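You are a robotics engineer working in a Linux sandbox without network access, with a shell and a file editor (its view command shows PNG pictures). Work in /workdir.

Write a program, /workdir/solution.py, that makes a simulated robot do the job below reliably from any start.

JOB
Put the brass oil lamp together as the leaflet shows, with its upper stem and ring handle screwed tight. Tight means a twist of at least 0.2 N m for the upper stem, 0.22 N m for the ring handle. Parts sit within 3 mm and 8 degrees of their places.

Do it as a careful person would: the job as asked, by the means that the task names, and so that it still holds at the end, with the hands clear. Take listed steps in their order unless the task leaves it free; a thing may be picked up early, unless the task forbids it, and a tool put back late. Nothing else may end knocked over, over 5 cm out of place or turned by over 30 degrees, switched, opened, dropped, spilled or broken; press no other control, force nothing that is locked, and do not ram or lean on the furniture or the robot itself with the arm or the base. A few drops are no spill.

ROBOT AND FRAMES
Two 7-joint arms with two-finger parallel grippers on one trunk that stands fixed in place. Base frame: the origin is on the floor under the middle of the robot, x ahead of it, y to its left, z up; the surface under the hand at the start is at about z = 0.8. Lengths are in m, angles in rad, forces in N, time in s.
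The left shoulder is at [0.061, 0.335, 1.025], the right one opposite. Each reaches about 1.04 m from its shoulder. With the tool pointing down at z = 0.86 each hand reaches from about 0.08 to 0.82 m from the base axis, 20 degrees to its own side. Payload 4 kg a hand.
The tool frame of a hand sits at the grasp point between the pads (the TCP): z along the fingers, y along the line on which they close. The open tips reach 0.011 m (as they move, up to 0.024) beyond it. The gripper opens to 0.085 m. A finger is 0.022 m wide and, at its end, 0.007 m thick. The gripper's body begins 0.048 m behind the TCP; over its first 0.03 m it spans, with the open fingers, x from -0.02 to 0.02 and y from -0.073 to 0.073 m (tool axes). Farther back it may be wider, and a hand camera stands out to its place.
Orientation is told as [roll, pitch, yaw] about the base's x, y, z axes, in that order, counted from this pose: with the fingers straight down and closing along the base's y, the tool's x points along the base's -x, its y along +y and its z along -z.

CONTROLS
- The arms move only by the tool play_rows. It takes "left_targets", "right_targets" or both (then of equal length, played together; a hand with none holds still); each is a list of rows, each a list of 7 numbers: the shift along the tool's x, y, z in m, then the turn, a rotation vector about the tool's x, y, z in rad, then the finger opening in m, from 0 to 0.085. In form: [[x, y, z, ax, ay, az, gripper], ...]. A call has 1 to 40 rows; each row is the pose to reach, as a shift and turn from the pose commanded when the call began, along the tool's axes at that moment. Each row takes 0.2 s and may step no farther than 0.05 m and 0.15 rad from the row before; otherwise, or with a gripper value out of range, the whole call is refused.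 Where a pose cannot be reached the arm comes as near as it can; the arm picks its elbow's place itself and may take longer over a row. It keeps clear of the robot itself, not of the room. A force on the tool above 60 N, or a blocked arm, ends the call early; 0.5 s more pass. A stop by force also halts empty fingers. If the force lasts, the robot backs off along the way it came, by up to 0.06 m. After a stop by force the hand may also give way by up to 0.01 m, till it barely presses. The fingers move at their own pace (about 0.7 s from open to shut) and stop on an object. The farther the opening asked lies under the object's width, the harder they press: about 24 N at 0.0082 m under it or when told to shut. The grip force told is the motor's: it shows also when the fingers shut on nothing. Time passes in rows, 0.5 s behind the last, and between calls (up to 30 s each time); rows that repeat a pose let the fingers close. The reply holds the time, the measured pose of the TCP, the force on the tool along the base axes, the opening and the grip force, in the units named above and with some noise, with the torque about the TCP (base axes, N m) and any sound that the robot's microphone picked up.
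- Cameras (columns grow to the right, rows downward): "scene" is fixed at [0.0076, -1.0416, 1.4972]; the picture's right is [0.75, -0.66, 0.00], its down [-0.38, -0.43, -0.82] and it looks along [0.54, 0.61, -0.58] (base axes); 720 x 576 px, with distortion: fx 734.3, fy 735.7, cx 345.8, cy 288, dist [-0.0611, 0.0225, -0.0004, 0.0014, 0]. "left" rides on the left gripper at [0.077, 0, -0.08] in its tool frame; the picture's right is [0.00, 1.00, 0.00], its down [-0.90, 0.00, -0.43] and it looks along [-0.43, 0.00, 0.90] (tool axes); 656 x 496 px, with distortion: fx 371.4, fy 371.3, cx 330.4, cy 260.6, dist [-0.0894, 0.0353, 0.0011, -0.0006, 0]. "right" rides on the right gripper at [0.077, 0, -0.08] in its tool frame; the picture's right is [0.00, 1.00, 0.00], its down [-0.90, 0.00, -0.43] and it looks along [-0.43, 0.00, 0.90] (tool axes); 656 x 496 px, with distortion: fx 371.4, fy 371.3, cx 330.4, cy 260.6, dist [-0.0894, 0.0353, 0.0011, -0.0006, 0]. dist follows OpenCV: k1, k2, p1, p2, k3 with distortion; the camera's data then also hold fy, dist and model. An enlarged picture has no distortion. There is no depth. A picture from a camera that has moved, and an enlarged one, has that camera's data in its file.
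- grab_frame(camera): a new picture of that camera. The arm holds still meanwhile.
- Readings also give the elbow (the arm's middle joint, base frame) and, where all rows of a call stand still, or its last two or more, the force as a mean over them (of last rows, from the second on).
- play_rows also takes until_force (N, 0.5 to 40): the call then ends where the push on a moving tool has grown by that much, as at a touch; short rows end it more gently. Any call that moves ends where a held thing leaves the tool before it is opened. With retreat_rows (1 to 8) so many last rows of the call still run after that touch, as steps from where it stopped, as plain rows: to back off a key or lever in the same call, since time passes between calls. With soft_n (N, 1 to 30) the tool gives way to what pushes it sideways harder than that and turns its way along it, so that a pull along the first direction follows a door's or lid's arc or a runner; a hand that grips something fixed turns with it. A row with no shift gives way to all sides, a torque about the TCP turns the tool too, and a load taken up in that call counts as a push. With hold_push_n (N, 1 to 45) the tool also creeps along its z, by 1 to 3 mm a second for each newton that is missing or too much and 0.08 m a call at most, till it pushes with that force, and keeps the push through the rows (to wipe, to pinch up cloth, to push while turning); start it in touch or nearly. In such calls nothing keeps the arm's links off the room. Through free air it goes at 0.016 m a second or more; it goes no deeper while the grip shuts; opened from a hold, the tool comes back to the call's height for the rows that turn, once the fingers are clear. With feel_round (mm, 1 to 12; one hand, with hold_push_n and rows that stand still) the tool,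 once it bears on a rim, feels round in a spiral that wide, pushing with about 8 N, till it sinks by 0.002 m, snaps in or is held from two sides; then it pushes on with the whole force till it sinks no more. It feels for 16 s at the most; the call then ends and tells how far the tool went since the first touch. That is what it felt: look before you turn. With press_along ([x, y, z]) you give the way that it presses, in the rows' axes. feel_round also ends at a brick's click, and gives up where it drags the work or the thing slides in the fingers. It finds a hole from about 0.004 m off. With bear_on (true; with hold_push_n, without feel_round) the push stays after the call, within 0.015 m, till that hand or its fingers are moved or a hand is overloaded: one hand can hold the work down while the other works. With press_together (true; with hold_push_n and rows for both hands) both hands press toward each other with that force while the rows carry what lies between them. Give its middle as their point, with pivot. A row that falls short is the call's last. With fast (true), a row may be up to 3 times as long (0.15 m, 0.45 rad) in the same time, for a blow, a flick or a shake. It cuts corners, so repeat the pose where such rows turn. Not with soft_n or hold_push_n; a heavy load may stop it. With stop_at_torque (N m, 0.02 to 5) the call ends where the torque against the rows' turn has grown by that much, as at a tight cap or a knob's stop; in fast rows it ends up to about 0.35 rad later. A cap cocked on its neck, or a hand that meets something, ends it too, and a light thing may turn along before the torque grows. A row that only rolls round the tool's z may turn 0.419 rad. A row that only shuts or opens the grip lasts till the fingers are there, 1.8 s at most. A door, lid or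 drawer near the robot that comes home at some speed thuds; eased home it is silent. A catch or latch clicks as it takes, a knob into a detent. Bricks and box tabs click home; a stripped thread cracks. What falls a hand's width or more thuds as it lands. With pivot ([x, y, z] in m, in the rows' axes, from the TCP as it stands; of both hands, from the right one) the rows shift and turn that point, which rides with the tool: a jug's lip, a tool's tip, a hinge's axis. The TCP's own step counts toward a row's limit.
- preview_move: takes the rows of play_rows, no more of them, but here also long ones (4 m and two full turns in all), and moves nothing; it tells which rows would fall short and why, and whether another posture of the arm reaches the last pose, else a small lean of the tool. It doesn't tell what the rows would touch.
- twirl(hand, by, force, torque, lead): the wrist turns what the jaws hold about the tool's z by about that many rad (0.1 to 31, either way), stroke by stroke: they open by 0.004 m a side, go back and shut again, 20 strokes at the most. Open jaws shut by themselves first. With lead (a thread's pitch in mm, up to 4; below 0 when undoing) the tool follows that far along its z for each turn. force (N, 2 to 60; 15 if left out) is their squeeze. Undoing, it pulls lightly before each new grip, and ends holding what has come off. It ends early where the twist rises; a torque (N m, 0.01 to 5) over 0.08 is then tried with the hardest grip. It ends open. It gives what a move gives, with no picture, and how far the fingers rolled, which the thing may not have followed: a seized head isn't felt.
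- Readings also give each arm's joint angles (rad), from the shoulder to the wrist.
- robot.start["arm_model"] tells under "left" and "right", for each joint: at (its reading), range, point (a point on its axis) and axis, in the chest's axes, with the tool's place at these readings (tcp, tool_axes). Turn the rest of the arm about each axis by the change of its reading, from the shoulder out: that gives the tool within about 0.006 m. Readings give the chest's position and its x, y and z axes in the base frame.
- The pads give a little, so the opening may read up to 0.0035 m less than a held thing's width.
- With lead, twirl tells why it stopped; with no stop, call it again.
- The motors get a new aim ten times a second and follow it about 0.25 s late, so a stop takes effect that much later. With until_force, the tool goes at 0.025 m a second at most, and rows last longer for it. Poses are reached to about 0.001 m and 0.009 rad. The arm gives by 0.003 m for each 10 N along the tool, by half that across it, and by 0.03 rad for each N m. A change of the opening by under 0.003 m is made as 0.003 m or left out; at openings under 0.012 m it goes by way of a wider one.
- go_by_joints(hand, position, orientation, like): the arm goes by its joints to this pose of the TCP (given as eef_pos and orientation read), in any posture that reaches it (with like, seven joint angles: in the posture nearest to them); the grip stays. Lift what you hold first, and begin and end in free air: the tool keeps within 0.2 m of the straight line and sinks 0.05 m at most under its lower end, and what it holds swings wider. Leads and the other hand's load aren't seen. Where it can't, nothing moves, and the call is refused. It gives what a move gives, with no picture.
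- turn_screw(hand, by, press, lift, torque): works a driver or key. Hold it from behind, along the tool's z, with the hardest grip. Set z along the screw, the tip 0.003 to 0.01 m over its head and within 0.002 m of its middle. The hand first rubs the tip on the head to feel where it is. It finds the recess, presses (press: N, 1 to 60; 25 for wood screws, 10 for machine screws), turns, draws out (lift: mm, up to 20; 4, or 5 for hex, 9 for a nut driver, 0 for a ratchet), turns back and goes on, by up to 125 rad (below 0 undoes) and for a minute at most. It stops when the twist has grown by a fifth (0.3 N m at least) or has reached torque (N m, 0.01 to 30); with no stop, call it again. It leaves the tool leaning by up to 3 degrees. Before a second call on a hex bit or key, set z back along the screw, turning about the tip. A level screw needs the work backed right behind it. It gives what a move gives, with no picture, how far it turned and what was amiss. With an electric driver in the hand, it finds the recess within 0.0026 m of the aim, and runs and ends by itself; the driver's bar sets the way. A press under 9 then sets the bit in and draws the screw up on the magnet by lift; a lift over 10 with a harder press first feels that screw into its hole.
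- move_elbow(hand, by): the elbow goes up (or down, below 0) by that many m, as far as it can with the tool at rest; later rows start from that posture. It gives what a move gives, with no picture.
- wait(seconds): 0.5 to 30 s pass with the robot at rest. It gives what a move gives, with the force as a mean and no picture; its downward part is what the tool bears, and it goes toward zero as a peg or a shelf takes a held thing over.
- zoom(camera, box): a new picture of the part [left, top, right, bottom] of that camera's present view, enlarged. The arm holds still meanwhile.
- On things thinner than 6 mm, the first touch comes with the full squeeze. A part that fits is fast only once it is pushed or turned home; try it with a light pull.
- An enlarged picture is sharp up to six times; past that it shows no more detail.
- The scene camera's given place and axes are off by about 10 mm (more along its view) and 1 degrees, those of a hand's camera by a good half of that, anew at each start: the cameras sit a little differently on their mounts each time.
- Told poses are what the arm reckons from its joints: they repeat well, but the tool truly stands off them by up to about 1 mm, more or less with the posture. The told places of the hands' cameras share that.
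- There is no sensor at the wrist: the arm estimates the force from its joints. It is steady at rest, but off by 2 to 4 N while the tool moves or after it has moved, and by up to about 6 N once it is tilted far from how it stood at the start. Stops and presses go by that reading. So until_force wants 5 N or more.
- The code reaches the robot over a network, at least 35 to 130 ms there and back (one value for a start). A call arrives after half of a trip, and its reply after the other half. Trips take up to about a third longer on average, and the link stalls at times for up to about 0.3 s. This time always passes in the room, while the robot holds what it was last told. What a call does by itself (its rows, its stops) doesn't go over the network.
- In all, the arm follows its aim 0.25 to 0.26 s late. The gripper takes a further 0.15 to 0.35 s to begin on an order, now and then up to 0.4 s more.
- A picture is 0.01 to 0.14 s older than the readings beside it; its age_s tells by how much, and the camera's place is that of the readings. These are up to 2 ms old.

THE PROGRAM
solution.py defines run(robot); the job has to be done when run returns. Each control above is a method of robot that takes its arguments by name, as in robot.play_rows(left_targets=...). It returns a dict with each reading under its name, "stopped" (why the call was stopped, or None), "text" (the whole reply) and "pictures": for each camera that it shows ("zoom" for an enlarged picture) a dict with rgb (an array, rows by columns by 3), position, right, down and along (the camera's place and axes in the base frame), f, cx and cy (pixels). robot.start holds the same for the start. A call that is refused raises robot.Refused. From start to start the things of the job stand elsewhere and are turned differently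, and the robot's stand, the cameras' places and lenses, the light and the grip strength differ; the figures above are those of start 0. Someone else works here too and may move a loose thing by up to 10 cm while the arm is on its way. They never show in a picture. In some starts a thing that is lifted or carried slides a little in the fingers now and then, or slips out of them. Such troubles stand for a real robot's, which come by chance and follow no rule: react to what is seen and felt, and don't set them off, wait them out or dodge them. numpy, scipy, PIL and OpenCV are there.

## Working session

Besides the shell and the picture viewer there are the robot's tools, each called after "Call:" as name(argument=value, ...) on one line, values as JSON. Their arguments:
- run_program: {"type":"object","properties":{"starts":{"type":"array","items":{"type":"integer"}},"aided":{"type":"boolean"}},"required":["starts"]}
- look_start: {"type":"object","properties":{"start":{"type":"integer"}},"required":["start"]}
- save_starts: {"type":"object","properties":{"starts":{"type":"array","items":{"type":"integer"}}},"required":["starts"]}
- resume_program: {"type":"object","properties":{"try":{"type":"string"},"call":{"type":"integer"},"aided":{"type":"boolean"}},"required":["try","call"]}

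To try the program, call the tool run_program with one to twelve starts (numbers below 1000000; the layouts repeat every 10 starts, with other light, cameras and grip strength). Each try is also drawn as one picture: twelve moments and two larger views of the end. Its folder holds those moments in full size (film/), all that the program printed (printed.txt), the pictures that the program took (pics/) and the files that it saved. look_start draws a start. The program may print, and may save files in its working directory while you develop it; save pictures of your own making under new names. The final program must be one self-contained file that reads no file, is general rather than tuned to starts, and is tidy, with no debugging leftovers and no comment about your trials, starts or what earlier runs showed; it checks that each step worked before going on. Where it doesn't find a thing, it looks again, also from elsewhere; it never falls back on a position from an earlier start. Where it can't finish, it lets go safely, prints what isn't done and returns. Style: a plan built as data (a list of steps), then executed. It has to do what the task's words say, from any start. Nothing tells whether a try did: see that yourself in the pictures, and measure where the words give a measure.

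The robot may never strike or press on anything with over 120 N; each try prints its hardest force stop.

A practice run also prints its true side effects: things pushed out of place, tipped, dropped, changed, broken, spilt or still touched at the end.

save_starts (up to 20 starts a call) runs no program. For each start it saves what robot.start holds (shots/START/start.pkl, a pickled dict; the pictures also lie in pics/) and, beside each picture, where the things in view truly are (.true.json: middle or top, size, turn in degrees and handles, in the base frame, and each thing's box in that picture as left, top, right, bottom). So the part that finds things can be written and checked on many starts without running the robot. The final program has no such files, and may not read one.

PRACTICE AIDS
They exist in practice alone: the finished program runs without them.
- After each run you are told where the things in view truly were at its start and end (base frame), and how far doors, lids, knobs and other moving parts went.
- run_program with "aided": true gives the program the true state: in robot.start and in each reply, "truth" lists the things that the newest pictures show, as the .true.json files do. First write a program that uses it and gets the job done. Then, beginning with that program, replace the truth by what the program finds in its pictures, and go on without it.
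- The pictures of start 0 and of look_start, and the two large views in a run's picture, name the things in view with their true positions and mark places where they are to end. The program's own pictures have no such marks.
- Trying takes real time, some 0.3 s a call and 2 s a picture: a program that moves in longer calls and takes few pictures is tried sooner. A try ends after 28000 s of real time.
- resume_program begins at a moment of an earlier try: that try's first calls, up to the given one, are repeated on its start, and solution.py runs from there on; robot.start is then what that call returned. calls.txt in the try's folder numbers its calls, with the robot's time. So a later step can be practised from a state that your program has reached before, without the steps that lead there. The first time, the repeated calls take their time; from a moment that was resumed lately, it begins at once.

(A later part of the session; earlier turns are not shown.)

```bash
cd /workdir && cat src/g_arm.py src/h_bench.py
```

```text
# ---------------------------------------------------------------- one arm of the robot

class Trouble(Exception):
    """A move or a check went wrong."""


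class Slip(Trouble):
    """The held thing has left the fingers."""


class Refusal(Trouble):
    """The robot would not do as it was told, and has not moved."""


TOOL_DOWN = np.diag([-1.0, 1.0, -1.0])


def tool_pose(p, yaw, tilt):
    """The tool leaning toward the heading yaw by tilt, with its camera on the upper side."""
    R = spin(np.add(yaw, np.pi))[..., :3, :3] @ TOOL_DOWN @ rot(np.multiply.outer(tilt, EY))
    return pose(R, p)


def between(A, B, step, turn=0.12):
    """Evenly spaced poses on the straight way from A to B, without A."""
    shift, twist = B[:3, 3] - A[:3, 3], rotvec(B[:3, :3] @ A[:3, :3].T)
    count = int(max(1, np.ceil(np.linalg.norm(shift) / step), np.ceil(np.linalg.norm(twist) / turn)))
    share = np.arange(1, count + 1)[:, None] / count
    return pose(rot(share * twist) @ A[:3, :3], A[:3, 3] + share * shift)


class Arm:
    def __init__(self, robot, hand, readings):
        self.robot, self.hand, self.readings = robot, hand, readings
        chest = pose(np.array(readings["chest axes"]).T, readings["chest position"])
        self.chain = Chain(readings["arm_model"][hand], chest, SIDE[hand])
        self.lens = {key: readings["pictures"][hand][key] for key in ("f", "cx", "cy", "dist")}
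        self.mount, self.camera_offset, self.offset = np.eye(4), np.zeros(3), np.zeros(3)
        self.grip, self.gain = WIDE_OPEN, np.ones(3, np.float32)
        self.trail = []
        self.load = self.hold = self.origin = self.stance = self.other = self.rest = None

    def read(self, name):
        return np.array(self.readings[f"{self.hand}_{name}"])

    @property
    def told(self):
        return pose(Rotation.from_euler("xyz", self.read("orientation")).as_matrix() @ TOOL_DOWN, self.read("eef_pos"))

    @property
    def T(self):
        return shifted(self.told, self.offset)

    @property
    def q(self):
        return self.read("joint angles")

    @property
    def gap(self):
        return float(self.read("finger_gap"))

    @property
    def body(self):
        return finger_shape(round(self.gap / MM), None), self.T

    @property
    def roll_left(self):
        """How far the last joint can still roll the tool clockwise."""
        return self.chain.limit[6, 1] - self.q[6] * np.sign(self.chain.axes[6] @ self.chain.home[:3, 2])

    def call(self, control, **arguments):
        """Uses a control, and checks that nothing has stopped it but what was asked to."""
        try:
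            reply = getattr(self.robot, control)(**arguments)
        except self.robot.Refused as refusal:
            raise Refusal(f"{control} was refused: {refusal}") from None
        self.readings.update({key: value for key, value in reply.items() if key != "pictures"})
        stopped, thing = reply.get("stopped") or "", self.load
        if thing:
            thing.T = self.T @ self.hold
            if "left the tool" in stopped or (self.gap < 2 * MM and thing.kind is not SHADE):
                self.load, thing.lost = None, True
                raise Slip(f"the {thing.kind.name} slipped out of the fingers")
        if stopped and not {"until_force", "stop_at_torque", "feel_round"} & set(arguments):
            raise Trouble(f"the {self.hand} arm was stopped: {stopped}")
        return reply

    def play(self, steps, **options):
        """Plays rows of shifts and turns; tells whether they ended early."""
        rows = np.c_[steps, np.full(len(steps), self.grip)].tolist()
        return bool(self.call("play_rows", **{f"{self.hand}_targets": rows}, **options)["stopped"])

    def rows(self, tools, **options):
        """Takes the tool through these poses; tells whether a touch stopped it."""
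        for first in range(0, len(tools), 40):
            D = inv(tools[first - 1] if first else self.T) @ tools[first:first + 40]
            if self.play(np.c_[D[:, :3, 3], rotvec(D[:, :3, :3])], **options):
                return True
        if np.linalg.norm((tools[-1] - self.T)[:3, 3]) > 12 * MM:
            raise Trouble(f"the {self.hand} arm fell short")
        return False

    def line(self, goal, step=0.02, **options):
        return self.rows(between(self.T, goal, step), **options)

    def roll(self, by, step, lead=0.0, **options):
        """Turns the tool about its own axis, advancing by lead for each turn; tells whether a twist stopped it."""
        angles = np.linspace(0, by, 1 + int(np.ceil(abs(by) / step)))[1:]
        return self.play(np.outer(angles, (0, 0, lead / (2 * np.pi), 0, 0, 1)), **options)

    def fingers(self, opening):
        opening = float(np.clip(opening, 0, WIDE_OPEN))
        if opening != self.grip:
            self.grip = opening
            self.play(np.zeros((1, 6)))

    def swing_to(self, q):
        """Goes by the joints to this posture."""
        T = self.chain.forward(q[None])[0][0]
        angles = Rotation.from_matrix(T[:3, :3] @ TOOL_DOWN).as_euler("xyz")
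        self.call("go_by_joints", hand=self.hand, position=T[:3, 3].tolist(), orientation=angles.tolist(), like=q.tolist())

    def correct(self, view):
        view.T = shifted(view.told @ self.mount, self.camera_offset + self.offset)
        view.tool, view.gain = shifted(view.told_tool, self.offset), self.gain
        return view

    def frame(self):
        picture = self.call("grab_frame", camera=self.hand)["pictures"][self.hand]
        return self.correct(View(picture, self.hand, self.gap, self.told))

    def zoom(self, centre, radius):
        """An enlarged picture of the ball about centre."""
        lens, size = self.lens, np.array([656, 496])
        x = apply(inv(self.T @ CAMERA @ self.mount), centre)
        uv = x[:2] / max(x[2], 0.03)
        spread = min(uv @ uv, 1.5)
        uv = uv * (1 + lens["dist"][0] * spread + lens["dist"][1] * spread ** 2) * lens["f"] + (lens["cx"], lens["cy"])
        half = np.clip(lens["f"] * radius / max(x[2], 0.03), 41, 248) * size / size[1]
        uv = np.clip(uv, half, size - half)
        box = np.r_[uv - half, uv + half].round().astype(int).tolist()
        picture = self.call("zoom", camera=self.hand, box=box)["pictures"]["zoom"]
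        return self.correct(View(picture, self.hand, self.gap, self.told))


# ---------------------------------------------------------------- what stands on the table, and ways round it

MAT_THICKNESS = 14 * MM
SHADE_BLOCK = Shape(prism(oblong(8, 13.5), 0, 13))
FIELD_ORIGIN, FIELD_SIZE = np.array([0.36, -0.64]), np.array([0.70, 1.28])


class Bench:
    """The table with its mats, the lamp's parts and everything else that is in the way."""

    def __init__(self):
        self.table, self.edge = 0.8, (0.0, 0.0)
        self.mats, self.blocks, self.things = [], [], []
        self.clutter, self.spot, self.done, self.tried = np.empty((0, 3)), None, {}, []

    def part(self, kind):
        return next(thing for thing in self.things if thing.kind is kind)

    @property
    def loose(self):
        return [thing for thing in self.things if thing not in self.done.values()]

    @property
    def missing(self):
        """The sorts of part whose place is not known, once for each piece."""
        return [kind for kind in KINDS for _ in range(kind.count - sum(thing.kind is kind for thing in self.things))]

    def add(self, thing):
        """Notes a part, and the block that holds it if it is a standing shade."""
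        self.things.append(thing)
        T = pose(spin(heading(thing.T))[:3, :3], (*thing.T[:2, 3], self.table + MAT_THICKNESS))
        known = any(np.linalg.norm((block - T)[:2, 3]) < 0.01 for _, block in self.blocks)
        if thing.kind is SHADE and thing.T[2, 2] > 0.95 and not known:
            self.blocks.append((SHADE_BLOCK, T))

    def move(self, part, T):
        """Notes where a part stands; those that it bears go with it."""
        for thing in self.things:
            if thing.host is part:
                self.move(thing, T @ inv(part.T) @ thing.T)
        part.T = T

    def drop_lost(self):
        """Strikes off the parts that have gone astray and the steps done with them; gives those parts."""
        lost = [thing for thing in self.things if thing.lost]
        self.things = [thing for thing in self.things if not thing.lost]
        self.done = {step: thing for step, thing in self.done.items() if thing not in lost}
        return lost

    def ground(self, points, border=3 * MM):
        """The height of the table or mat under these points."""
        unseen = (np.abs(points[..., 1]) > FIELD_SIZE[1] / 2) | (points[..., 0] > FIELD_ORIGIN[0] + FIELD_SIZE[0] - 0.05)
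        height = self.table + np.where(points[..., 0] > np.polyval(self.edge, points[..., 1]) - 0.02, 0.33 * unseen, -0.15)
        for shape, T in self.mats:
            over = (np.abs(apply(inv(T), points)[..., :2]) < shape.high[:2] + border).all(-1)
            height[over] = self.table + MAT_THICKNESS
        return height

    def bodies(self, without=()):
        return self.mats + self.blocks + [thing.body for thing in self.things if thing not in without]

    def cloud(self, without=(), cell=3 * MM):
        bodies = self.bodies(without)[len(self.mats):]
        y = np.arange(-0.6, 0.6, 0.01)
        edges = [np.c_[np.polyval(self.edge, y) - 0.01, y, self.table + 0 * y]]
        edges += [apply(T, shape.edge_at[shape.edge_at[:, 2] > 0.013][::2]) for shape, T in self.mats]
        return np.concatenate([self.clutter, *edges] + [apply(T, shape.cloud(cell)) for shape, T in bodies])

    def above_ground(self, tools, points):
        """For each tool pose, how high the lowest of these points of the tool stands."""
        at = points @ np.swapaxes(tools[:, :3, :3], 1, 2) + tools[:, None, :3, 3]
        return (at[..., 2] - self.ground(at)).min(1)


class Space:
    """The free space round one arm, as the bench stands now."""
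    MARGIN = 22 * MM

    def __init__(self, bench, arm):
        self.bench, self.arm = bench, arm
        self.points = np.concatenate([bench.cloud([arm.load], 6 * MM), self.of_arm(arm.other, arm.other.q)])
        self.tree = cKDTree(self.points)
        self.load = apply(arm.hold, arm.load.kind.shape.cloud(8 * MM)) if arm.load else np.empty((0, 3))
        self.gap = max(arm.gap, arm.grip)
        self.headroom = max((kind.height for kind in bench.missing), default=0.0)

    @staticmethod
    def of_arm(arm, q):
        """Points round an arm and its hand, with room to spare."""
        shell = unit([d for d in itertools.product((-1, 0, 1), repeat=3) if any(d)])
        links = arm.chain.spine(q[None])[0][:, None] + 0.08 * shell
        hand = apply(arm.chain.forward(q[None])[0][0], hand_corners(WIDE_OPEN))[::3, None] + 0.025 * shell[::3]
        return thin_out(np.concatenate([links.reshape(-1, 3), hand.reshape(-1, 3)]), 0.015)

    def distance(self, points, most):
        return np.minimum(self.tree.query(points, distance_upper_bound=most)[0], most).min(-1, initial=most)

    def room(self, q):
        """For each posture, how far arm, hand and load stay from everything."""
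        tools, spine = self.arm.chain.forward(q)[0], self.arm.chain.spine(q)
        load = self.load @ np.swapaxes(tools[:, :3, :3], 1, 2) + tools[:, None, :3, 3]
        return np.min([hand_room(tools, self.gap, self.points), self.distance(load, 0.03),
                       self.bench.above_ground(tools, np.r_[hand_corners(self.gap), self.load]) - self.headroom,
                       self.distance(spine, 0.1) - 0.06, (spine[..., 2] - self.bench.ground(spine)).min(1) - 0.06], 0)

    def raised(self, q):
        """Postures with the tool drawn back or lifted from where it is at q, and drawn in as far as the reach asks."""
        chain = self.arm.chain
        T = chain.forward(q[None])[0][0]
        inward = unit((apply(chain.chest, chain.shoulder) - T[:3, 3]) * (1, 1, 0))
        rises = self.bench.table + np.array([0.12, 0.2, 0.3, 0.4]) - T[2, 3]
        for shift in [-0.06 * T[:3, 2], 0.04 * UP, *np.outer(rises[rises > 0.05], UP)]:
            for back in (0.0, 0.04, 0.09, 0.16):
                path = chain.follow(q, between(T, shifted(T, shift + back * inward), 0.06))
                if path is not None and np.isfinite(chain.strain(path[-1])):
                    yield path[-1]
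                    break

    def scattered(self, start, goal, count):
        """Free postures round the straight way from start to goal, clear of the trunk."""
        chain, chance = self.arm.chain, np.random.default_rng(count)
        q = start + (goal - start) * chance.random((20 * count, 1)) + chance.normal(0, 0.3, (20 * count, 7))
        tools, _, joints = chain.forward(q)
        q = q[np.isfinite(chain.strain(q)) & (tools[:, 0, 3] > 0.33) & (joints[:, 5, 0] > 0.25) & (joints[:, 3, 1] * chain.side > 0.2)
              & (tools[:, 2, 3] < self.bench.table + 0.55)][:3 * count]
        return list(q[self.room(q) > self.MARGIN][:count]) if len(q) else []

    def route(self, start, goal):
        """Postures from start to goal between which the joints may go evenly, or None."""
        chain, nodes = self.arm.chain, [start, goal]
        ends = chain.forward(np.array(nodes))[0][:, :3, 3]
        at_ends = np.minimum(self.room(np.array(nodes)) - 3 * MM, self.MARGIN)

        @functools.cache
        def clear(i, j):
            q = np.linspace(nodes[i], nodes[j], 3 + int(np.abs(nodes[j] - nodes[i]) @ (30, 30, 25, 25, 14, 14, 5)))
            away = np.linalg.norm(chain.forward(q)[0][:, None, :3, 3] - ends, axis=-1)
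            needed = np.minimum((at_ends + 0.12 * away).min(1), self.MARGIN)
            return all((self.room(q[k::5]) >= needed[k::5]).all() for k in range(min(5, len(q))))

        if clear(0, 1):
            return nodes
        for more in (lambda: [q for via in (start, goal, (start + goal) / 2) for q in self.raised(via)],
                     lambda: self.arm.trail[-12:], lambda: self.scattered(start, goal, 40)):
            nodes += more()
            lengths = effort(np.array(nodes)[:, None], np.array(nodes)) + 0.3
            for _ in range(300):
                before, way = csgraph.dijkstra(lengths, indices=0, return_predecessors=True)[1], [1]
                while way[0] > 0:
                    way.insert(0, before[way[0]])
                if way[0] < 0:
                    break
                legs = sorted(zip(way, way[1:]), key=min)
                blocked = next((leg for leg in legs if not clear(*sorted(leg))), None)
                if blocked is None:
                    return [nodes[k] for k in way]
                lengths[blocked] = lengths[blocked[::-1]] = np.inf
        return None


def effort(a, b):
    """A measure of the way between postures."""
    return np.linalg.norm((b - a) * (1, 1, 1, 1, 0.7, 0.7, 0.5), axis=-1)


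def go_evenly(arm, goal):
    """Takes the arm to a posture with all joints moving evenly: by rows if it is near, else by the joints."""
    start = arm.q
    arm.trail.append(start)
    pieces = int(np.ceil(np.abs(goal - start) @ (1, 1, 1, 1, 0.6, 0.6, 0.2) / 2.5))
    for q in np.linspace(start, goal, pieces + 1)[1:]:
        tools = arm.chain.forward(np.linspace(arm.q, q, 3 + int(10 * np.abs(q - arm.q).sum())))[0]
        tools = shifted(tools, arm.T[:3, 3] - tools[0, :3, 3])
        by_rows = arm.chain.follow(arm.q, tools[1::3]) if np.abs(q - arm.q).max() < 0.9 else None
        if by_rows is None or np.abs(by_rows[-1] - q).max() > 0.2:
            with contextlib.suppress(Refusal):
                arm.swing_to(q)
                continue
        arm.rows(spaced(tools))


def spaced(tools, step=0.03, turn=0.11):
    """Poses along a path, as far apart as a row may go."""
    D = inv(tools[:-1]) @ tools[1:]
    length = np.maximum(np.linalg.norm(D[:, :3, 3], axis=1) / step, np.linalg.norm(rotvec(D[:, :3, :3]), axis=1) / turn)
    total = np.r_[0, np.cumsum(length + 1e-6)]
    at = np.linspace(0, total[-1], int(total[-1]) + 2)[1:]
    return pose(Slerp(total, Rotation.from_matrix(tools[:, :3, :3]))(at).as_matrix(),
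                np.stack([np.interp(at, total, tools[:, k, 3]) for k in range(3)], 1))
```

```bash
cd /workdir && cat src/k_grasp.py src/l_moves.py src/m_look.py
```

```text
# ---------------------------------------------------------------- choosing how to take a part and put it down

BACK_OFF = np.array([8, 18, 30, 45]) * MM


@functools.cache
def grasps(kind):
    """Ways to hold a sort of part: tool poses in its frame, the widths held and how poor each is."""
    rows = []
    for width, closing, low, high in np.array(kind.grips) * MM:
        tip, spots = fingertip(width), np.outer(np.linspace(low, high, 5), UP)
        for pitch, across, depth in itertools.product(np.arange(-120, 181, 10) * DEG, (-6, 0, 6), (4, 8, 13)):
            G = pose(rot(UP * (closing / MM - 90) * DEG) @ TOOL_DOWN @ rot(pitch * EY), spots[2])
            G = G @ pose(p=(across * MM, 0, depth * MM - tip))
            x, _, z = apply(inv(G), spots).T
            touch = ramp(np.minimum(11 * MM - np.abs(x), tip - z), 0, 4.5 * MM).mean()
            if touch > 0.45:
                rows.append((G, width, 2 * (1 - touch) + 0.01 * abs(across) + 0.25 * min(abs(pitch - 44 * DEG), 1.5)))
    G, widths, costs = map(np.array, zip(*rows))
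    fits = np.zeros(len(G), bool)
    for width in np.unique(widths):
        fits[widths == width] = hand_room(G[widths == width], width + 4 * MM, kind.shape.cloud(2.5 * MM), 2 * MM) > 1.5 * MM
    return G[fits], widths[fits], costs[fits]


def look_alikes(kind):
    """The turns of a sort of part that make no difference to a grip."""
    count = kind.turns or 24
    turns = spin(np.arange(count) * 2 * np.pi / count)
    return np.r_[turns, turns @ upside_down(kind)] if kind.flips else turns


def upside_down(kind):
    return pose(np.diag([1.0, -1.0, -1.0]), UP * kind.height)


@dataclass
class Goal:
    """Poses at which a part is held, how far it goes straight up from them, and a cost for the tool's poses there."""
    poses: np.ndarray
    rise: float
    cost: callable = lambda tools: 0.0


@dataclass
class Stance:
    """How the hand stands at a part: it comes or goes open by way of back, and laden by way of above."""
    cost: float
    tool: np.ndarray
    part: np.ndarray
    opening: float
    back: np.ndarray
    above: np.ndarray
    q_back: np.ndarray
    q_above: np.ndarray


class Stances:
    """All the ways in which one arm can hold a part at a goal."""

    def __init__(self, bench, arm, thing, goal, holds, widths):
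        self.bench, self.arm, self.kind, poses = bench, arm, thing.kind, goal.poses
        self.poses, self.rise, self.widths = poses, goal.rise, widths
        self.tools = poses @ holds[:, None]
        self.rough = np.full(self.tools.shape[:2], np.inf)
        for n, tools in enumerate(self.tools):
            clear = bench.above_ground(tools, hand_corners(widths[n] + 4 * MM))
            some = clear > 1.5 * MM
            if some.any():
                self.rough[n, some] = self.reaches(tools[some])[1].min(1) + 0.8 * ramp(clear[some], 5 * MM, 1.5 * MM) ** 2
        self.rough += goal.cost(self.tools)
        self.bound = self.rough.min(1)
        centre = apply(poses[0], thing.kind.shape.middle)
        points = np.concatenate([bench.cloud([thing]), Space.of_arm(arm.other, arm.other.rest)])
        away = np.linalg.norm(points - centre, axis=1) - np.linalg.norm(poses[:, :3, 3] - poses[0, :3, 3], axis=1).max()
        self.points = np.r_[points[away < 0.08], thin_out(points[(away >= 0.08) & (away < 0.45)], 8 * MM)]
        self.tree = cKDTree(self.points)

    def reaches(self, tools):
        q, low = self.arm.chain.postures(tools)
        high = self.arm.chain.postures(shifted(tools, UP * self.rise))[1]
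        return q, (low + high) / 2 + 0.08 * effort(q, self.arm.q)

    def best(self, n):
        """The best stance with the n-th hold, or None."""
        options = np.argsort(self.rough[n])[:np.isfinite(self.rough[n]).sum()]
        room = hand_room(self.tools[n, options], self.widths[n] + 6 * MM, self.points, 10 * MM)
        costs = np.where(room > 1.5 * MM, self.rough[n, options] + self.cramped(room), np.inf)
        best = None
        for k in np.argsort(costs)[:4]:
            if costs[k] < (best.cost if best else np.inf):
                stance = self.checked(n, options[k])
                best = stance if stance and (not best or stance.cost < best.cost) else best
        return best

    @staticmethod
    def cramped(room):
        return ramp(room, 10 * MM, 1.5 * MM) ** 2

    def follow(self, q, tools):
        """The postures along these tool poses if they are easy and free, else None."""
        chain = self.arm.chain
        path = chain.follow(q, tools)
        if path is None or np.isinf(chain.strain(path)).any():
            return None
        return path if self.tree.query(chain.spine(path), distance_upper_bound=0.08)[0].min() > 0.07 else None

    def checked(self, n, k):
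        tool, width = self.tools[n, k], self.widths[n]
        above = shifted(tool, np.outer(np.linspace(0, self.rise, 2 + int(self.rise / 0.015)), UP))
        laden = hand_room(above, width, self.points, 10 * MM).min()
        (q,), (costs,) = self.reaches(tool[None])
        paths = (self.follow(start, above[[0, len(above) // 2, -1]]) for start in q[np.argsort(costs)[:min(3, np.isfinite(costs).sum())]])
        rising = next((path for path in paths if path is not None), None) if laden > 1.5 * MM else None
        if rising is None:
            return None
        own, best = apply(self.poses[k], self.kind.shape.cloud(3 * MM)), None
        ways = [(-tool[:3, 2], 0.0), (UP, 0.1)]
        ways += [(tool[:3, 0], 0.5), (-tool[:3, 0], 0.5)] if self.rise == 0 else []
        for spare, (way, extra) in itertools.product((18 * MM, 11 * MM, 6 * MM), ways):
            cost = self.rough[n, k] + extra + 0.7 * ramp(spare, 18 * MM, 6 * MM) ** 2
            if best and cost + self.cramped(laden) >= best.cost:
                continue
            opening, back = min(width + spare, WIDE_OPEN), shifted(tool, np.outer(np.r_[0, BACK_OFF], way))
            room = min(hand_room(back, opening, self.points, 10 * MM).min(), hand_room(back[1:], opening, own, 3 * MM).min() * 4,
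                       self.bench.above_ground(back, hand_corners(opening)).min() * 3, laden)
            cost += self.cramped(room)
            leaving = self.follow(rising[0], back[-1:]) if room > 1.5 * MM and not (best and cost >= best.cost) else None
            if leaving is not None:
                best = Stance(cost, tool, self.poses[k], opening, back[-1], above[-1], leaving[-1], rising[-1])
        return best


@dataclass
class Transfer:
    cost: float
    arm: Arm
    hold: np.ndarray
    width: float
    pick: Stance
    place: Stance


def plan_transfer(bench, arm, thing, goal, beat=np.inf):
    """The best way for one arm to take a thing to a goal, or None."""
    holds, widths, costs = grasps(thing.kind)
    lever = np.cross(thing.T[2, :3], thing.kind.shape.cloud(3 * MM).mean(0) - holds[:, :3, 3])
    costs = costs + np.linalg.norm(lever, axis=1) / 0.05 * (abs(thing.T[2, 2]) < 0.8)
    for kind, hand, along in bench.tried:
        costs = costs + 0.5 * (kind is thing.kind and hand == arm.hand) * (angle_between(holds[:, :3, 2], along) < 25 * DEG)
    picks = Stances(bench, arm, thing, Goal(thing.T @ look_alikes(thing.kind), 0.035), holds, widths)
    some = np.nonzero(np.isfinite(picks.bound))[0]
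    if not len(some):
        return None
    places = Stances(bench, arm, thing, goal, holds[some], widths[some])
    bound, best = (costs + picks.bound)[some] + places.bound, None
    for m in np.argsort(bound):
        if bound[m] >= beat:
            break
        n = some[m]
        place = places.best(m)
        pick = place and bound[m] - places.bound[m] + place.cost < beat and picks.best(n)
        if pick and costs[n] + pick.cost + place.cost < beat:
            best = Transfer(costs[n] + pick.cost + place.cost, arm, holds[n], widths[n], pick, place)
            beat = best.cost - 0.1
    return best


# ---------------------------------------------------------------- getting about and choosing where to look from

OUTLOOKS = tool_pose((0, 0, 0), *np.reshape(np.meshgrid(np.arange(16) * np.pi / 8,
                                                       np.array([-50, -30, -10, 15, 35, 55, 75]) * DEG), (2, -1)))
CLEAR_OF_FINGERS = unit((0, -0.2, 1))


def travel(bench, arm, q):
    """Takes an arm round everything to a posture."""
    route = Space(bench, arm).route(arm.q, q)
    if route is None:
        raise Trouble("there is no free way for the arm")
    for node in route[1:]:
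        go_evenly(arm, node)


def make_way(bench, arm):
    if effort(arm.q, arm.rest) > 0.25:
        travel(bench, arm, arm.rest)


def posture_for(arm, tool):
    """An easy posture near the present one that reaches a pose, or None."""
    (q,), (costs,) = arm.chain.postures(tool[None])
    best = np.argmin(costs + 0.15 * effort(q, arm.q))
    path = arm.chain.follow(q[best], [tool]) if np.isfinite(costs[best]) else None
    return None if path is None else path[-1]


def vantages(bench, arm, centre, radius, distances, worth, without=(), haste=0.35):
    """Free postures in which an arm's camera sees the ball about centre, the best first.

    worth gives a cost for each direction from there to the camera.
    """
    cameras = OUTLOOKS @ CAMERA
    towards, points = -cameras[:, :3, :3] @ CLEAR_OF_FINGERS, bench.cloud([*without, arm.load], 6 * MM) - centre
    along = points @ towards.T
    in_the_way = (along > radius) & (along < max(distances)) & ((points ** 2).sum(1)[:, None] - along ** 2 < (0.8 * radius) ** 2)
    cost = worth(towards) + 3 * np.minimum(in_the_way.sum(0) * (3 * MM / radius) ** 2, 1)
    tools = np.concatenate([shifted(OUTLOOKS, centre + distance * towards - cameras[:, :3, 3]) for distance in distances])
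    q, strain = arm.chain.postures(tools)
    cost = np.concatenate([cost + 0.3 * n for n in range(len(distances))])
    cost += 12 * np.maximum((centre[1] - tools[:, 1, 3]) * SIDE[arm.hand], 0)
    total = strain + haste * effort(q, arm.q) + cost[:, None]
    space = Space(bench, arm)
    for k in np.argsort(total.min(1))[:min(40, np.isfinite(total.min(1)).sum())]:
        path = arm.chain.follow(q[k, total[k].argmin()], tools[k:k + 1])
        if path is not None and space.room(path)[0] > Space.MARGIN:
            yield path[0]


def look_from(bench, arm, postures):
    """Goes to the first of these postures to which there is a free way; tells whether there was one."""
    space = Space(bench, arm)
    for q in itertools.islice(postures, 5):
        route = space.route(arm.q, q)
        if route:
            for node in route[1:]:
                go_evenly(arm, node)
            return True
    return False


def choose_rest(bench, arm, spot):
    """Has an arm wait from now on at its own side, where its camera watches the lamp at this spot."""
    wanted = unit((-0.3, SIDE[arm.hand], 0.55))
    places = vantages(bench, arm, spot + 0.18 * UP, 0.03, (0.38, 0.42), lambda towards: 4 * angle_between(towards, wanted),
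                      [bench.part(FOOT)], haste=0.0)
    arm.rest = next(places, arm.rest)


# ---------------------------------------------------------------- the survey, and close looks at single parts

SURVEY = ((0.52, 0.42, 0, 35), (0.69, 0.40, -25, 30), (0.70, 0.22, 0, 30), (0.61, 0.03, -25, 27),
          (0.50, 0.02, 45, 35), (0.55, 0.20, 80, 15), (0.45, 0.20, 0, 55), (0.56, 0.30, -70, 20))
SURVEY_HEIGHT, PARKED = 0.33, (0.40, 0.45, 0.36)


def survey_poses(bench, arm):
    side = SIDE[arm.hand]
    return [tool_pose((x, y * side, bench.table + SURVEY_HEIGHT), yaw * side * DEG, tilt * DEG) for x, y, yaw, tilt in SURVEY]


def survey(bench, arms):
    """Pictures the table in pairs from many sides, sets the cameras by that and maps what stands there."""
    for arm in arms.values():
        parked = tool_pose(np.multiply(PARKED, (1, SIDE[arm.hand], 1)) + bench.table * UP, 0, 25 * DEG)
        arm.line(shifted(arm.T, (parked - arm.T)[:3, 3] * (0, 0, 1)), 0.04)
        arm.rest = posture_for(arm, parked)
    firsts, seconds = [], []
    for arm in arms.values():
        make_way(bench, arm.other)
        for tool in survey_poses(bench, arm):
            q = posture_for(arm, tool)
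            if q is not None:
                go_evenly(arm, q)
                firsts.append(arm.frame())
                arm.line(arm.T @ pose(p=0.04 * SIDE[arm.hand] * EY), 0.04)
                seconds.append(arm.frame())
                keep(firsts[-1], "survey"), keep(seconds[-1], "survey")  # dev
    bench.table = calibrate(arms, firsts, bench.table)
    for arm in arms.values():
        balance(arm, firsts, bench.table)
    clouds = [stereo_points(a, arms[b.hand].correct(b)) for a, b in zip(firsts, seconds)]
    bench.mats, bench.edge = find_mats(firsts, bench.table), find_edge(clouds, bench.table)
    relief = find_relief(firsts, clouds, bench.table)
    bench.clutter = clutter_points(bench, relief)
    take_stock(bench, arms, firsts, 4)
    bench.clutter = clutter_points(bench, relief)


def search(bench, arms, lost):
    """Pictures the table anew, strikes off what no longer lies where it did, and looks for all that is missing."""
    wide = []
    for arm in sorted(arms.values(), key=lambda arm: -effort(arm.q, arm.rest)):
        get_ready(bench, arm)
        for tool in survey_poses(bench, arm):
            postures = (posture_for(arm, shifted(tool, rise * UP)) for rise in (0.0, 0.05))
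            if look_from(bench, arm, (q for q in postures if q is not None and Space(bench, arm).room(q[None])[0] > Space.MARGIN)):
                wide.append(arm.frame())
                keep(wide[-1], "wide")  # dev
    for thing in bench.loose:
        thing.lost = thing not in [arm.load for arm in arms.values()] and brassiness(thing, wide) < 0.45
        note("brassiness", thing.kind.name, brassiness(thing, wide))  # dev
    bench.drop_lost()
    take_stock(bench, arms, wide, 4, [Site(thing.middle, max(0.05, thing.kind.shape.radius + 0.012), [thing.kind]) for thing in lost if thing.host])


def brassiness(thing, views):
    """How much like brass these views show the place of a thing."""
    points = apply(thing.T, thing.kind.shape.cloud(3 * MM))
    samples = [view.brass[tuple(uv[view.inside(uv)].astype(int).T[::-1])] for view in views for uv in [view.project(points)[0]]]
    brass, shown = np.concatenate(samples).sum(0) + 255.0
    return brass / shown


def get_ready(bench, arm):
    """Clears the way and the sight for an arm that is to look about."""
    make_way(bench, arm.other)
    if not arm.load:
        arm.fingers(WIDE_OPEN)


def take_stock(bench, arms, wide, rounds, hints=()):
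    """Has close looks where wide pictures hint at missing parts, and notes those that are there."""
    seen = []
    for _ in range(rounds):
        sites = [next((old for old in seen if np.linalg.norm(old.centre - site.centre) < 8 * MM and site.kinds[0] in old.kinds), site)
                 for site in find_sites(bench, wide, bench.missing)]
        sites = [site for site in (*hints, *sites) if site not in seen or (site.verdict[2] > 0.3 and len(site.views) < 6)]
        sites = sites[:len(bench.missing) + 1]
        note("sites", len(sites), [k.name for k in bench.missing])  # dev
        examine(bench, arms, sites)
        seen = accept(bench, sites + [site for site in seen if site not in sites])
        if not bench.missing or not sites:
            break


def shows(bench, arm, point, radius):
    """Whether a hand's camera has the ball about a point in its picture, clear of the fingers and of tall things."""
    camera = arm.T @ CAMERA
    x = apply(inv(camera), point)
    fingers = apply(inv(CAMERA), finger_shape(round(arm.gap / MM)).cloud(4 * MM))
    tall = bench.clutter[np.linalg.norm(bench.clutter - point, axis=1) > 2 * radius + 0.03]
    in_the_way = cKDTree(np.linspace(point, camera[:3, 3], 40)).query(tall, distance_upper_bound=0.02)[0] < 0.6 * radius
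    return ((np.abs(x[:2]) + radius < x[2] * np.array([0.85, 0.62])).all() and in_the_way.sum() < 6
            and angle_between(fingers, x).min() * x[2] > radius)


def examine(bench, arms, sites):
    """Takes close pictures of each site from sides that are new to it."""
    def novelty(site, towards):
        return np.min([angle_between(towards, view.eye - site.centre) for view in site.views] + [towards[..., 0] + 9], 0)

    middle = np.mean([T[1, 3] for _, T in bench.mats] or [0.0])
    wanted = {site: max(3, len(site.views) + 2) for site in sites}
    for arm in sorted(arms.values(), key=lambda arm: -effort(arm.q, arm.rest)):
        own = [site for site in sites if (site.centre[1] > middle) == (arm.hand == "left")]
        while own := [site for site in own if len(site.views) < wanted[site]]:
            seed = min(own, key=lambda site: (len(site.views), np.linalg.norm(site.centre - np.mean([s.centre for s in own], 0))))
            had = len(seed.views)
            get_ready(bench, arm)
            look_from(bench, arm, vantages(
                bench, arm, seed.centre, 0.04, (0.33, 0.38, 0.28) if len(own) > 2 else (0.26, 0.32, 0.38),
                lambda towards: 2 * np.abs(towards[:, 2] - 0.72) + 4 * ramp(novelty(seed, towards), 65 * DEG, 15 * DEG)))
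            for site in own:
                towards = unit((arm.T @ CAMERA)[:3, 3] - site.centre)
                if shows(bench, arm, site.centre, min(0.5 * site.radius, 0.04)) and novelty(site, towards) > 22 * DEG:
                    site.views.append(arm.zoom(site.centre, site.radius))
                    keep(site.views[-1], "site", centre=site.centre, radius=site.radius, kinds=[k.name for k in site.kinds])  # dev
            own = [site for site in own if site is not seed or len(site.views) > had]


def zoom_on(arm, points, border=8 * MM):
    """An enlarged picture that holds these points."""
    centre = (points.min(0) + points.max(0)) / 2
    return arm.zoom(centre, 1.1 * np.linalg.norm(points - centre, axis=1).max() + border)


def grounded(bench, kind, R, middle):
    """The pose in which a part so turned rests on the table or mat with its middle over a point."""
    T = pose(R, middle - R @ kind.shape.middle)
    low = apply(T, kind.shape.vertices)
    return shifted(T, UP * (bench.ground(low, 0.0) - low[:, 2]).max())
```

```bash
cd /workdir && cat src/n_handle.py src/o_place.py
```

```text
# ---------------------------------------------------------------- measuring parts in the hand and on the lamp

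SWELL = 0.3 * MM
IN_HAND = (1.5 * MM, 0.4 * MM, 1.5 * MM, 0.015, 0.1, 0.015)
SEATED = (1.5 * MM, 1.5 * MM, 1.5 * MM, 0.04, 0.04, 0.05)
SLIDES = np.array([pose(rot(EY * turn), (x, 0, z)) for x, z, turn in itertools.product((-7 * MM, 0, 7 * MM), (0, 8 * MM), (-0.25, 0, 0.25))])


def standing(thing, shift=2.5 * MM, rise=1 * MM):
    """A guess at a thing that can only have shifted and turned on its spot."""
    return Guess(*thing.body, (shift, shift, rise, 1e-4, 1e-4, 0.1 if thing.kind.turns else 1e-4), swell=SWELL)


def shoves(thing):
    """Poses to which a standing thing may have been turned or pushed."""
    turns = np.arange(0.15, np.pi / thing.kind.turns, 0.15) if thing.kind.turns else np.empty(0)
    return thing.T @ np.r_[spin(np.r_[turns, -turns]), pose(p=8 * MM * np.array([EX, -EX, EY, -EY]))]


def fit_again(guess, starts, views, others, drifts):
    """The guess, or one fitted from another of these starts that the pictures bear out clearly better."""
    best = guess
    for T in starts if guess.support < 0.5 else ():
        other = replace(guess, T=T)
        fit([other], views, others, (5, 3, 1.5, 0.8), drifts)
        best = other if other.support > max(best.support, guess.support + 0.08) and other.shown.sum() > 0.5 * guess.shown.sum() else best
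    return best


def departure(before, thing, after):
    """How far a thing's surface has gone from one pose to another, at the most."""
    points = thing.kind.shape.cloud(6 * MM)
    if not thing.kind.turns:
        after = after @ spin(-heading(inv(before) @ after))
    return np.linalg.norm(apply(after, points) - apply(before, points), axis=1).max()


def sight(bench, arm, host, mouth):
    """Measures with both cameras how the held thing sits in the fingers and where its host stands.

    Gives the larger change, or None if the pictures don't show the thing.
    """
    thing = arm.load
    views = [zoom_on(eye, np.r_[thing.corners, mouth + 0.012 * np.r_[np.eye(3), -np.eye(3)]], 4 * MM) for eye in (arm, arm.other)]
    [keep(v, "sight", kind=thing.kind.name, T=thing.T, tool=arm.T, host=host.kind.name, H=host.T, others=[(t.kind.name, t.T) for t in bench.things if t not in (thing, host)]) for v in views]  # dev
    others, drifts = [*bench.bodies([thing, host]), *fingers_in(views[0])], (0.0, 1.5 * MM)
    held, lamp = Guess(*thing.body, IN_HAND, arm.T, SWELL), standing(host, 1 * MM, 0.7 * MM)
    fit([held, lamp], views, others, (4, 2.5, 1.5, 0.8, 0.5), drifts)
    if min(held.support, lamp.support) < 0.5:
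        note("poor sight", held.borne / held.shown, lamp.borne / lamp.shown)  # dev
        held = fit_again(held, arm.T @ SLIDES @ arm.hold, views, [*others, host.body], drifts)
        lamp = fit_again(lamp, shoves(host), views, [*others, (held.shape, held.T)], drifts)
        fit([held, lamp], views, others, (2.5, 1.5, 0.8, 0.5), drifts)
    D = inv(arm.T) @ held.T @ inv(thing.T) @ arm.T  # dev
    note("sight", thing.kind.name, held.borne / held.shown, D[:3, 3] / MM, rotvec(D[:3, :3]) / DEG, "lamp", lamp.borne / lamp.shown, (lamp.shown / MM).round(), (lamp.T - host.T)[:3, 3] / MM, heading(lamp.T @ inv(host.T)) / DEG)  # dev
    if not held.clear:
        return None
    stands = lamp.T if lamp.clear else host.T
    change = max(departure(thing.T, thing, held.T), departure(host.T, host, stands))
    arm.hold, thing.T = inv(arm.T) @ held.T, held.T
    bench.move(host, stands)
    return change


def astray(bench, arms, things, views):
    """Measures the lamp in these views; gives the things that they don't show in their seats, with how much they show of each."""
    hosts, hands = [thing.host for thing in things], [arm.body for arm in arms.values()]
    shown = [thing for thing in dict.fromkeys([*bench.done.values(), *things]) if thing in things or (thing and thing in hosts)]
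    bearers = [thing for thing in shown if thing in hosts or thing.kind in (FOOT, FONT, BAR)]

    def fitted():
        guesses = {thing: standing(thing) if thing in bearers else Guess(*thing.body, SEATED, swell=SWELL) for thing in shown}
        fit(list(guesses.values()), views, bench.bodies(shown) + hands, (4, 2.5, 1.5, 0.8), 1.5 * MM)
        return guesses

    guesses = fitted()
    for thing in bearers:
        guess = fit_again(guesses[thing], shoves(thing), views, bench.bodies([thing]) + hands, 1.5 * MM)
        if guess.clear and departure(thing.T, thing, guess.T) > 3 * MM:
            note("shoved", thing.kind.name, (guess.T - thing.T)[:3, 3] / MM, heading(guess.T @ inv(thing.T)) / DEG)  # dev
            bench.move(thing, guess.T)
            guesses = fitted()
    [keep(v, "check", others=[(t.kind.name, t.T) for t in bench.things], fitted=[(t.kind.name, g.T) for t, g in guesses.items()]) for v in views]  # dev
    doubtful = {}
    for thing, guess in guesses.items():
        off = apply(guess.T, thing.kind.shape.middle) - thing.middle
        note("check", thing.kind.name, guess.borne / guess.shown, (guess.shown / MM).round(), off / MM, rotvec(guess.T[:3, :3] @ thing.T[:3, :3].T) / DEG)  # dev
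        if guess.clear and thing in bearers:
            bench.move(thing, guess.T)
        if thing in things and not (guess.clear and (thing in bearers or np.linalg.norm(off[:2]) < 4 * MM) and abs(off[2]) < 2.8 * MM):
            doubtful[thing] = guess.shown.max()
    return doubtful


def check_seats(bench, arms, needed):
    """Checks that these parts sit on the lamp, and so do the loosely held ones in sight; looks closer where in doubt."""
    things = [thing for thing in bench.things if thing in needed or (thing.host and thing.kind in (WICK, BAR, SHADE))]
    views = [zoom_on(arm, np.concatenate([thing.corners for thing in things]), 15 * MM) for arm in arms.values()]
    sites = {thing: Site(thing.middle, thing.kind.shape.radius + 0.025, [thing.kind])
             for thing, shown in astray(bench, arms, things, views).items() if thing in needed or shown > 45 * MM}
    examine(bench, arms, list(sites.values()))
    for thing, site in sites.items():
        thing.lost = not site.views or bool(astray(bench, arms, [thing], site.views))
    lost = [thing.kind.name for thing in sites if thing.lost]
    if lost:
        raise Trouble(f"not in its seat: {', '.join(lost)}")


# ---------------------------------------------------------------- taking and putting down

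def creep(arm, goal, pace, force):
    """Goes straight to a pose by so much a row; tells whether a touch stopped it."""
    return arm.line(goal, pace, until_force=force)


def withdraw(arm):
    """Draws a hand straight out of a tight place: upward with its load, or else open and the way it came."""
    stance, arm.stance = arm.stance, None
    if stance and arm.load:
        arm.line(shifted(arm.T, (stance.above - arm.T)[2, 3] * UP), 0.008)
    elif stance:
        arm.fingers(stance.opening)
        arm.line(shifted(arm.T, (stance.back - stance.tool)[:3, 3]), 0.012)


def reach_round(bench, arm, thing, stance, eyes, rise):
    """Brings the open fingers round a thing, after a last look at it."""
    make_way(bench, arm.other)
    arm.fingers(stance.opening)
    travel(bench, arm, stance.q_back)
    arm.line(stance.back)
    guess, views = standing(thing, rise=rise), [zoom_on(eye, thing.corners) for eye in eyes]
    [keep(v, "close", kind=thing.kind.name, T=thing.T) for v in views]  # dev
    guess.slack = (*guess.slack[:5], 0.1 if thing.kind.turns or thing.T[2, 2] < 0.99 else 1e-4)
    fit([guess], views, bench.bodies([thing]) + fingers_in(views[0]), (4, 2.5, 1.5, 0.8), (0.0, 1.5 * MM)[:len(views)])
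    change, moved = guess.T @ inv(thing.T), departure(thing.T, thing, guess.T)
    note("pick", thing.kind.name, arm.hand, guess.borne / guess.shown, (guess.shown / MM).round(), (apply(change, thing.middle) - thing.middle) / MM, heading(change) / DEG)  # dev
    if guess.clear:
        thing.T = guess.T
    elif thing.host:
        check_seats(bench, {eye.hand: eye for eye in eyes}, [thing])
    else:
        thing.lost = True
    if not guess.clear or moved > 6 * MM:
        raise Trouble(f"the {thing.kind.name} is not where it was")
    arm.line(change @ stance.back)
    arm.stance = stance
    if creep(arm, change @ stance.tool, 5 * MM, 12):
        thing.lost = not thing.host
        raise Trouble(f"the fingers met something on the way to the {thing.kind.name}")


def pick(bench, transfer, thing):
    arm, stance = transfer.arm, transfer.pick
    bench.tried.append((thing.kind, arm.hand, transfer.hold[:3, 2]))
    reach_round(bench, arm, thing, stance, [arm], 0.2 * MM)
    arm.fingers(0)
    note("gripped", arm.gap / MM, transfer.width / MM, arm.read("finger_force"))  # dev
    if abs(arm.gap - transfer.width) > 4.5 * MM:
        thing.lost = True
        raise Trouble(f"the fingers missed the {thing.kind.name}")
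    arm.load, arm.hold = thing, inv(stance.tool) @ stance.part
    arm.origin = arm.T @ arm.hold
    withdraw(arm)


def let_go(arm):
    arm.load = None
    withdraw(arm)


def carry(bench, arm, stance):
    make_way(bench, arm.other)
    travel(bench, arm, stance.q_above)
    arm.line(stance.above)


def set_down(bench, arm, stance):
    """Carries the held thing to a place on the table, lowers it till it rests there and lets go."""
    carry(bench, arm, stance)
    arm.stance = stance
    creep(arm, shifted(stance.part @ inv(arm.hold), -1 * MM * UP), 2 * MM, 7)
    arm.load.T = stance.part
    let_go(arm)


def stance_with_load(bench, arm, goal):
    """The best way to put down at a goal what an arm holds, as it holds it; or None."""
    return Stances(bench, arm, arm.load, goal, inv(arm.hold)[None], [arm.gap]).best(0)


# ---------------------------------------------------------------- sliding a part into its seat

def poor_sight(tools):
    """A cost for tool poses whose camera looks upward, or along the line on which the other hand's camera looks."""
    along = tools[..., :3, :3] @ unit(-CAMERA[:3, 3])
    return ramp(np.abs(along[..., 1]), 0.65, 0.9) + 0.6 * ramp(along[..., 2], -0.1, 0.3)


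def showing_pose(bench, arm, mouth):
    """The nearest free pose beside the present one at which the held thing does not hide mouth from the hand's camera."""
    own = np.r_[apply(arm.hold, arm.load.kind.shape.cloud(3 * MM)), finger_shape(round(arm.gap / MM)).cloud(3 * MM)]
    ways = spin(np.arange(12) * np.pi / 6)[:, :3, 0]
    space = Space(bench, arm)
    for T in shifted(arm.T, np.concatenate([[np.zeros(3)], *(ways * r for r in np.arange(0.01, 0.09, 0.006))])):
        local = apply(inv(T), mouth) - CAMERA[:3, 3]
        if angle_between(own - CAMERA[:3, 3], local).min() * np.linalg.norm(local) > 11 * MM:
            path = arm.chain.follow(arm.q, between(arm.T, T, 0.015))
            if path is not None and space.room(path).min() > 5 * MM:
                return T
    return arm.T


def feel_for_mouth(arm):
    """Has a part that bears on the rim of its seat feel round for the way in; tells whether it sank."""
    height = arm.T[2, 3]
    arm.play(np.zeros((2, 6)), hold_push_n=5, feel_round=3, press_along=(-arm.T[2, :3]).tolist())
    note("felt", (arm.T[2, 3] - height) / MM)  # dev
    return arm.T[2, 3] < height - 2 * MM


def slide_in(arm, stance, tool, depth, short):
    """Lowers the held part by depth towards the tool pose at which it is seated, stopping short of it; tells whether it went in."""
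    arm.line(shifted(tool, (depth + 10 * MM) * UP), 0.01)
    arm.stance = stance
    arm.line(shifted(tool, (depth + 4 * MM) * UP), 2 * MM)
    note("over", (arm.T - tool)[:3, 3] / MM - (0, 0, depth / MM + 4))  # dev
    touched = creep(arm, shifted(tool, max(depth - 8 * MM, short) * UP), 1 * MM, 6)
    note("entry", touched, (arm.T - tool)[:3, 3] / MM - (0, 0, depth / MM))  # dev
    if touched and arm.load.kind is SHADE:
        keep(arm.other.zoom(arm.load.T[:3, 3], 0.03), "watch")  # dev
        touched = not feel_for_mouth(arm)
        tool = shifted(tool, (arm.T - tool)[:3, 3] * (1, 1, 0))
    if not touched and (arm.T - tool)[2, 3] > short + 1 * MM:
        touched = creep(arm, shifted(tool, short * UP), 3 * MM if depth > 20 * MM else 1 * MM, 10)
        note("slide", touched, (arm.T - tool)[:3, 3] / MM)  # dev
    keep(arm.other.zoom(arm.load.middle, 0.04), "watch")  # dev
    return not touched or (arm.T - tool)[2, 3] < min(short + 4 * MM, depth - 4 * MM)


# ---------------------------------------------------------------- screwing

LEAD, MOST_TWIST = 1.6 * MM, 0.42


class Winder:
    """A hand that stands over a threaded part with its open fingers round it."""

    def __init__(self, arm):
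        self.arm, self.axis = arm, arm.T[:3, 3]

    def stroke(self, by, step, limit):
        """Grips, rolls clockwise and opens again; gives the twist that the fingers held and whether it stopped them."""
        arm = self.arm
        if arm.roll_left < min(by + 0.4, np.pi - 0.3):
            arm.roll(-np.pi, 0.4)
            arm.line(shifted(arm.T, (self.axis - arm.T[:3, 3]) * (1, 1, 0)))
        arm.fingers(0)
        start = arm.T
        stopped = arm.roll(min(by, arm.roll_left - 0.4), step, LEAD, stop_at_torque=limit)
        if by > 3 and not stopped:
            self.axis = (start + arm.T)[:3, 3] / 2
        moment = arm.read("moment")[2]
        arm.fingers(arm.stance.opening)
        note("wring", by, stopped, "twist", moment - arm.read("moment")[2], self.axis / MM, arm.roll_left)  # dev
        twist = moment - arm.read("moment")[2]
        spy(arm)  # dev
        return twist, stopped

    def tighten(self, needed):
        """Gives short firm turns till the twist is well over what is needed; gives the greatest twist measured."""
        best = 0.0
        for _ in range(10):
            best = max(best, self.stroke(0.07, 0.035, MOST_TWIST)[0])
            if best > 1.5 * needed or best < 0.08:
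                break
        return best

    def wind_home(self, needed):
        """Turns the part by half turns till it is tight; tells whether it got so."""
        for _ in range(20):
            twist, stopped = self.stroke(np.pi, 0.2, needed + 0.03)
            if (stopped or twist > 0.13) and self.tighten(needed) > 1.15 * needed:
                return True
        return False


# ---------------------------------------------------------------- room on the table

RING_TOP = 0.285


def lamp_spot(bench, arms):
    """A place for the foot on the bare table, near enough for a hand to come straight down on the lamp's top."""
    y, back = (g.ravel() for g in np.meshgrid(np.arange(-0.16, 0.161, 0.005), np.arange(0.075, 0.26, 0.005)))
    spots = np.c_[np.polyval(bench.edge, y) + back, y, np.full(len(y), bench.table)]
    cost = np.min([arm.chain.postures(tool_pose(spots + RING_TOP * UP, 0, 0))[1].min(1) for arm in arms.values()], 0)
    cost += 0.6 * ramp(back, 0.11, 0.075) + 2 * np.abs(y - bench.part(FOOT).T[1, 3])
    cost[bench.ground(spots, FOOT.shape.high[0] + 5 * MM) > bench.table] = np.inf
    if len(bench.clutter):
        cost += 5 * ramp(cKDTree(bench.clutter[:, :2]).query(spots[:, :2])[0], 0.2, 0.08) ** 2
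    for thing in bench.things:
        if thing.kind is not FOOT:
            away = reach_of(thing, spots)
            cost += 0.6 * (away < FOOT_ROOM) + 0.15 * ramp(away, FOOT_ROOM + 0.03, FOOT_ROOM)
    if np.isinf(cost.min()):
        raise Trouble("the table has no free place for the foot within reach")
    return spots[cost.argmin()]


FOOT_ROOM = 0.075


def reach_of(thing, spots):
    """How near a thing comes to each of these spots, seen from above."""
    return cKDTree(apply(thing.T, thing.kind.shape.cloud(3 * MM))[:, :2]).query(spots[..., :2])[0]


def free_spots(bench, thing, count=2):
    """Level places with room round them where a thing can be put for a while, the best first."""
    radius = thing.kind.shape.radius
    spots = np.dstack([field_points(0.015), np.zeros(field_points(0.015).shape[:2])]).reshape(-1, 3)
    spots[:, 2] = bench.ground(spots, radius + 5 * MM)
    points = np.concatenate([bench.clutter] + [apply(T, shape.cloud(6 * MM)) for shape, T in bench.bodies([thing])[len(bench.mats):]])
    room = np.minimum(cKDTree(points[:, :2]).query(spots[:, :2])[0], np.linalg.norm((spots - bench.spot)[:, :2], axis=1) - 0.09) - radius
    inside = spots[:, 0] - np.polyval(bench.edge, spots[:, 1]) - radius
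    cost = 3 * ramp(room, 0.07, 0.01) ** 2 + ramp(inside, 0.08, 0.02) + 3 * np.abs(spots[:, 0] - 0.58) + np.linalg.norm(spots - thing.middle, axis=1)
    cost += 0.3 * (spots[:, 2] == bench.table)
    cost[(room < 0.01) | (inside < 0.02) | (np.abs(spots[:, 1]) > 0.4) | (spots[:, 2] != bench.ground(spots, -radius - 5 * MM))] = np.inf
    found = []
    while len(found) < count and np.isfinite(cost.min()):
        found.append(spots[cost.argmin()])
        cost[np.linalg.norm(spots - found[-1], axis=1) < 0.1] = np.inf
    return found


def resting_poses(bench, kind, spot):
    """The poses in which a sort of part can rest at a spot, the upright ones first."""
    poses = []
    for R in resting(kind):
        T = grounded(bench, kind, R, spot)
        poses.append(pose(p=spot) @ spin(np.arange(24) * np.pi / 12) @ pose(p=-spot) @ T)
    return np.concatenate(poses)
```

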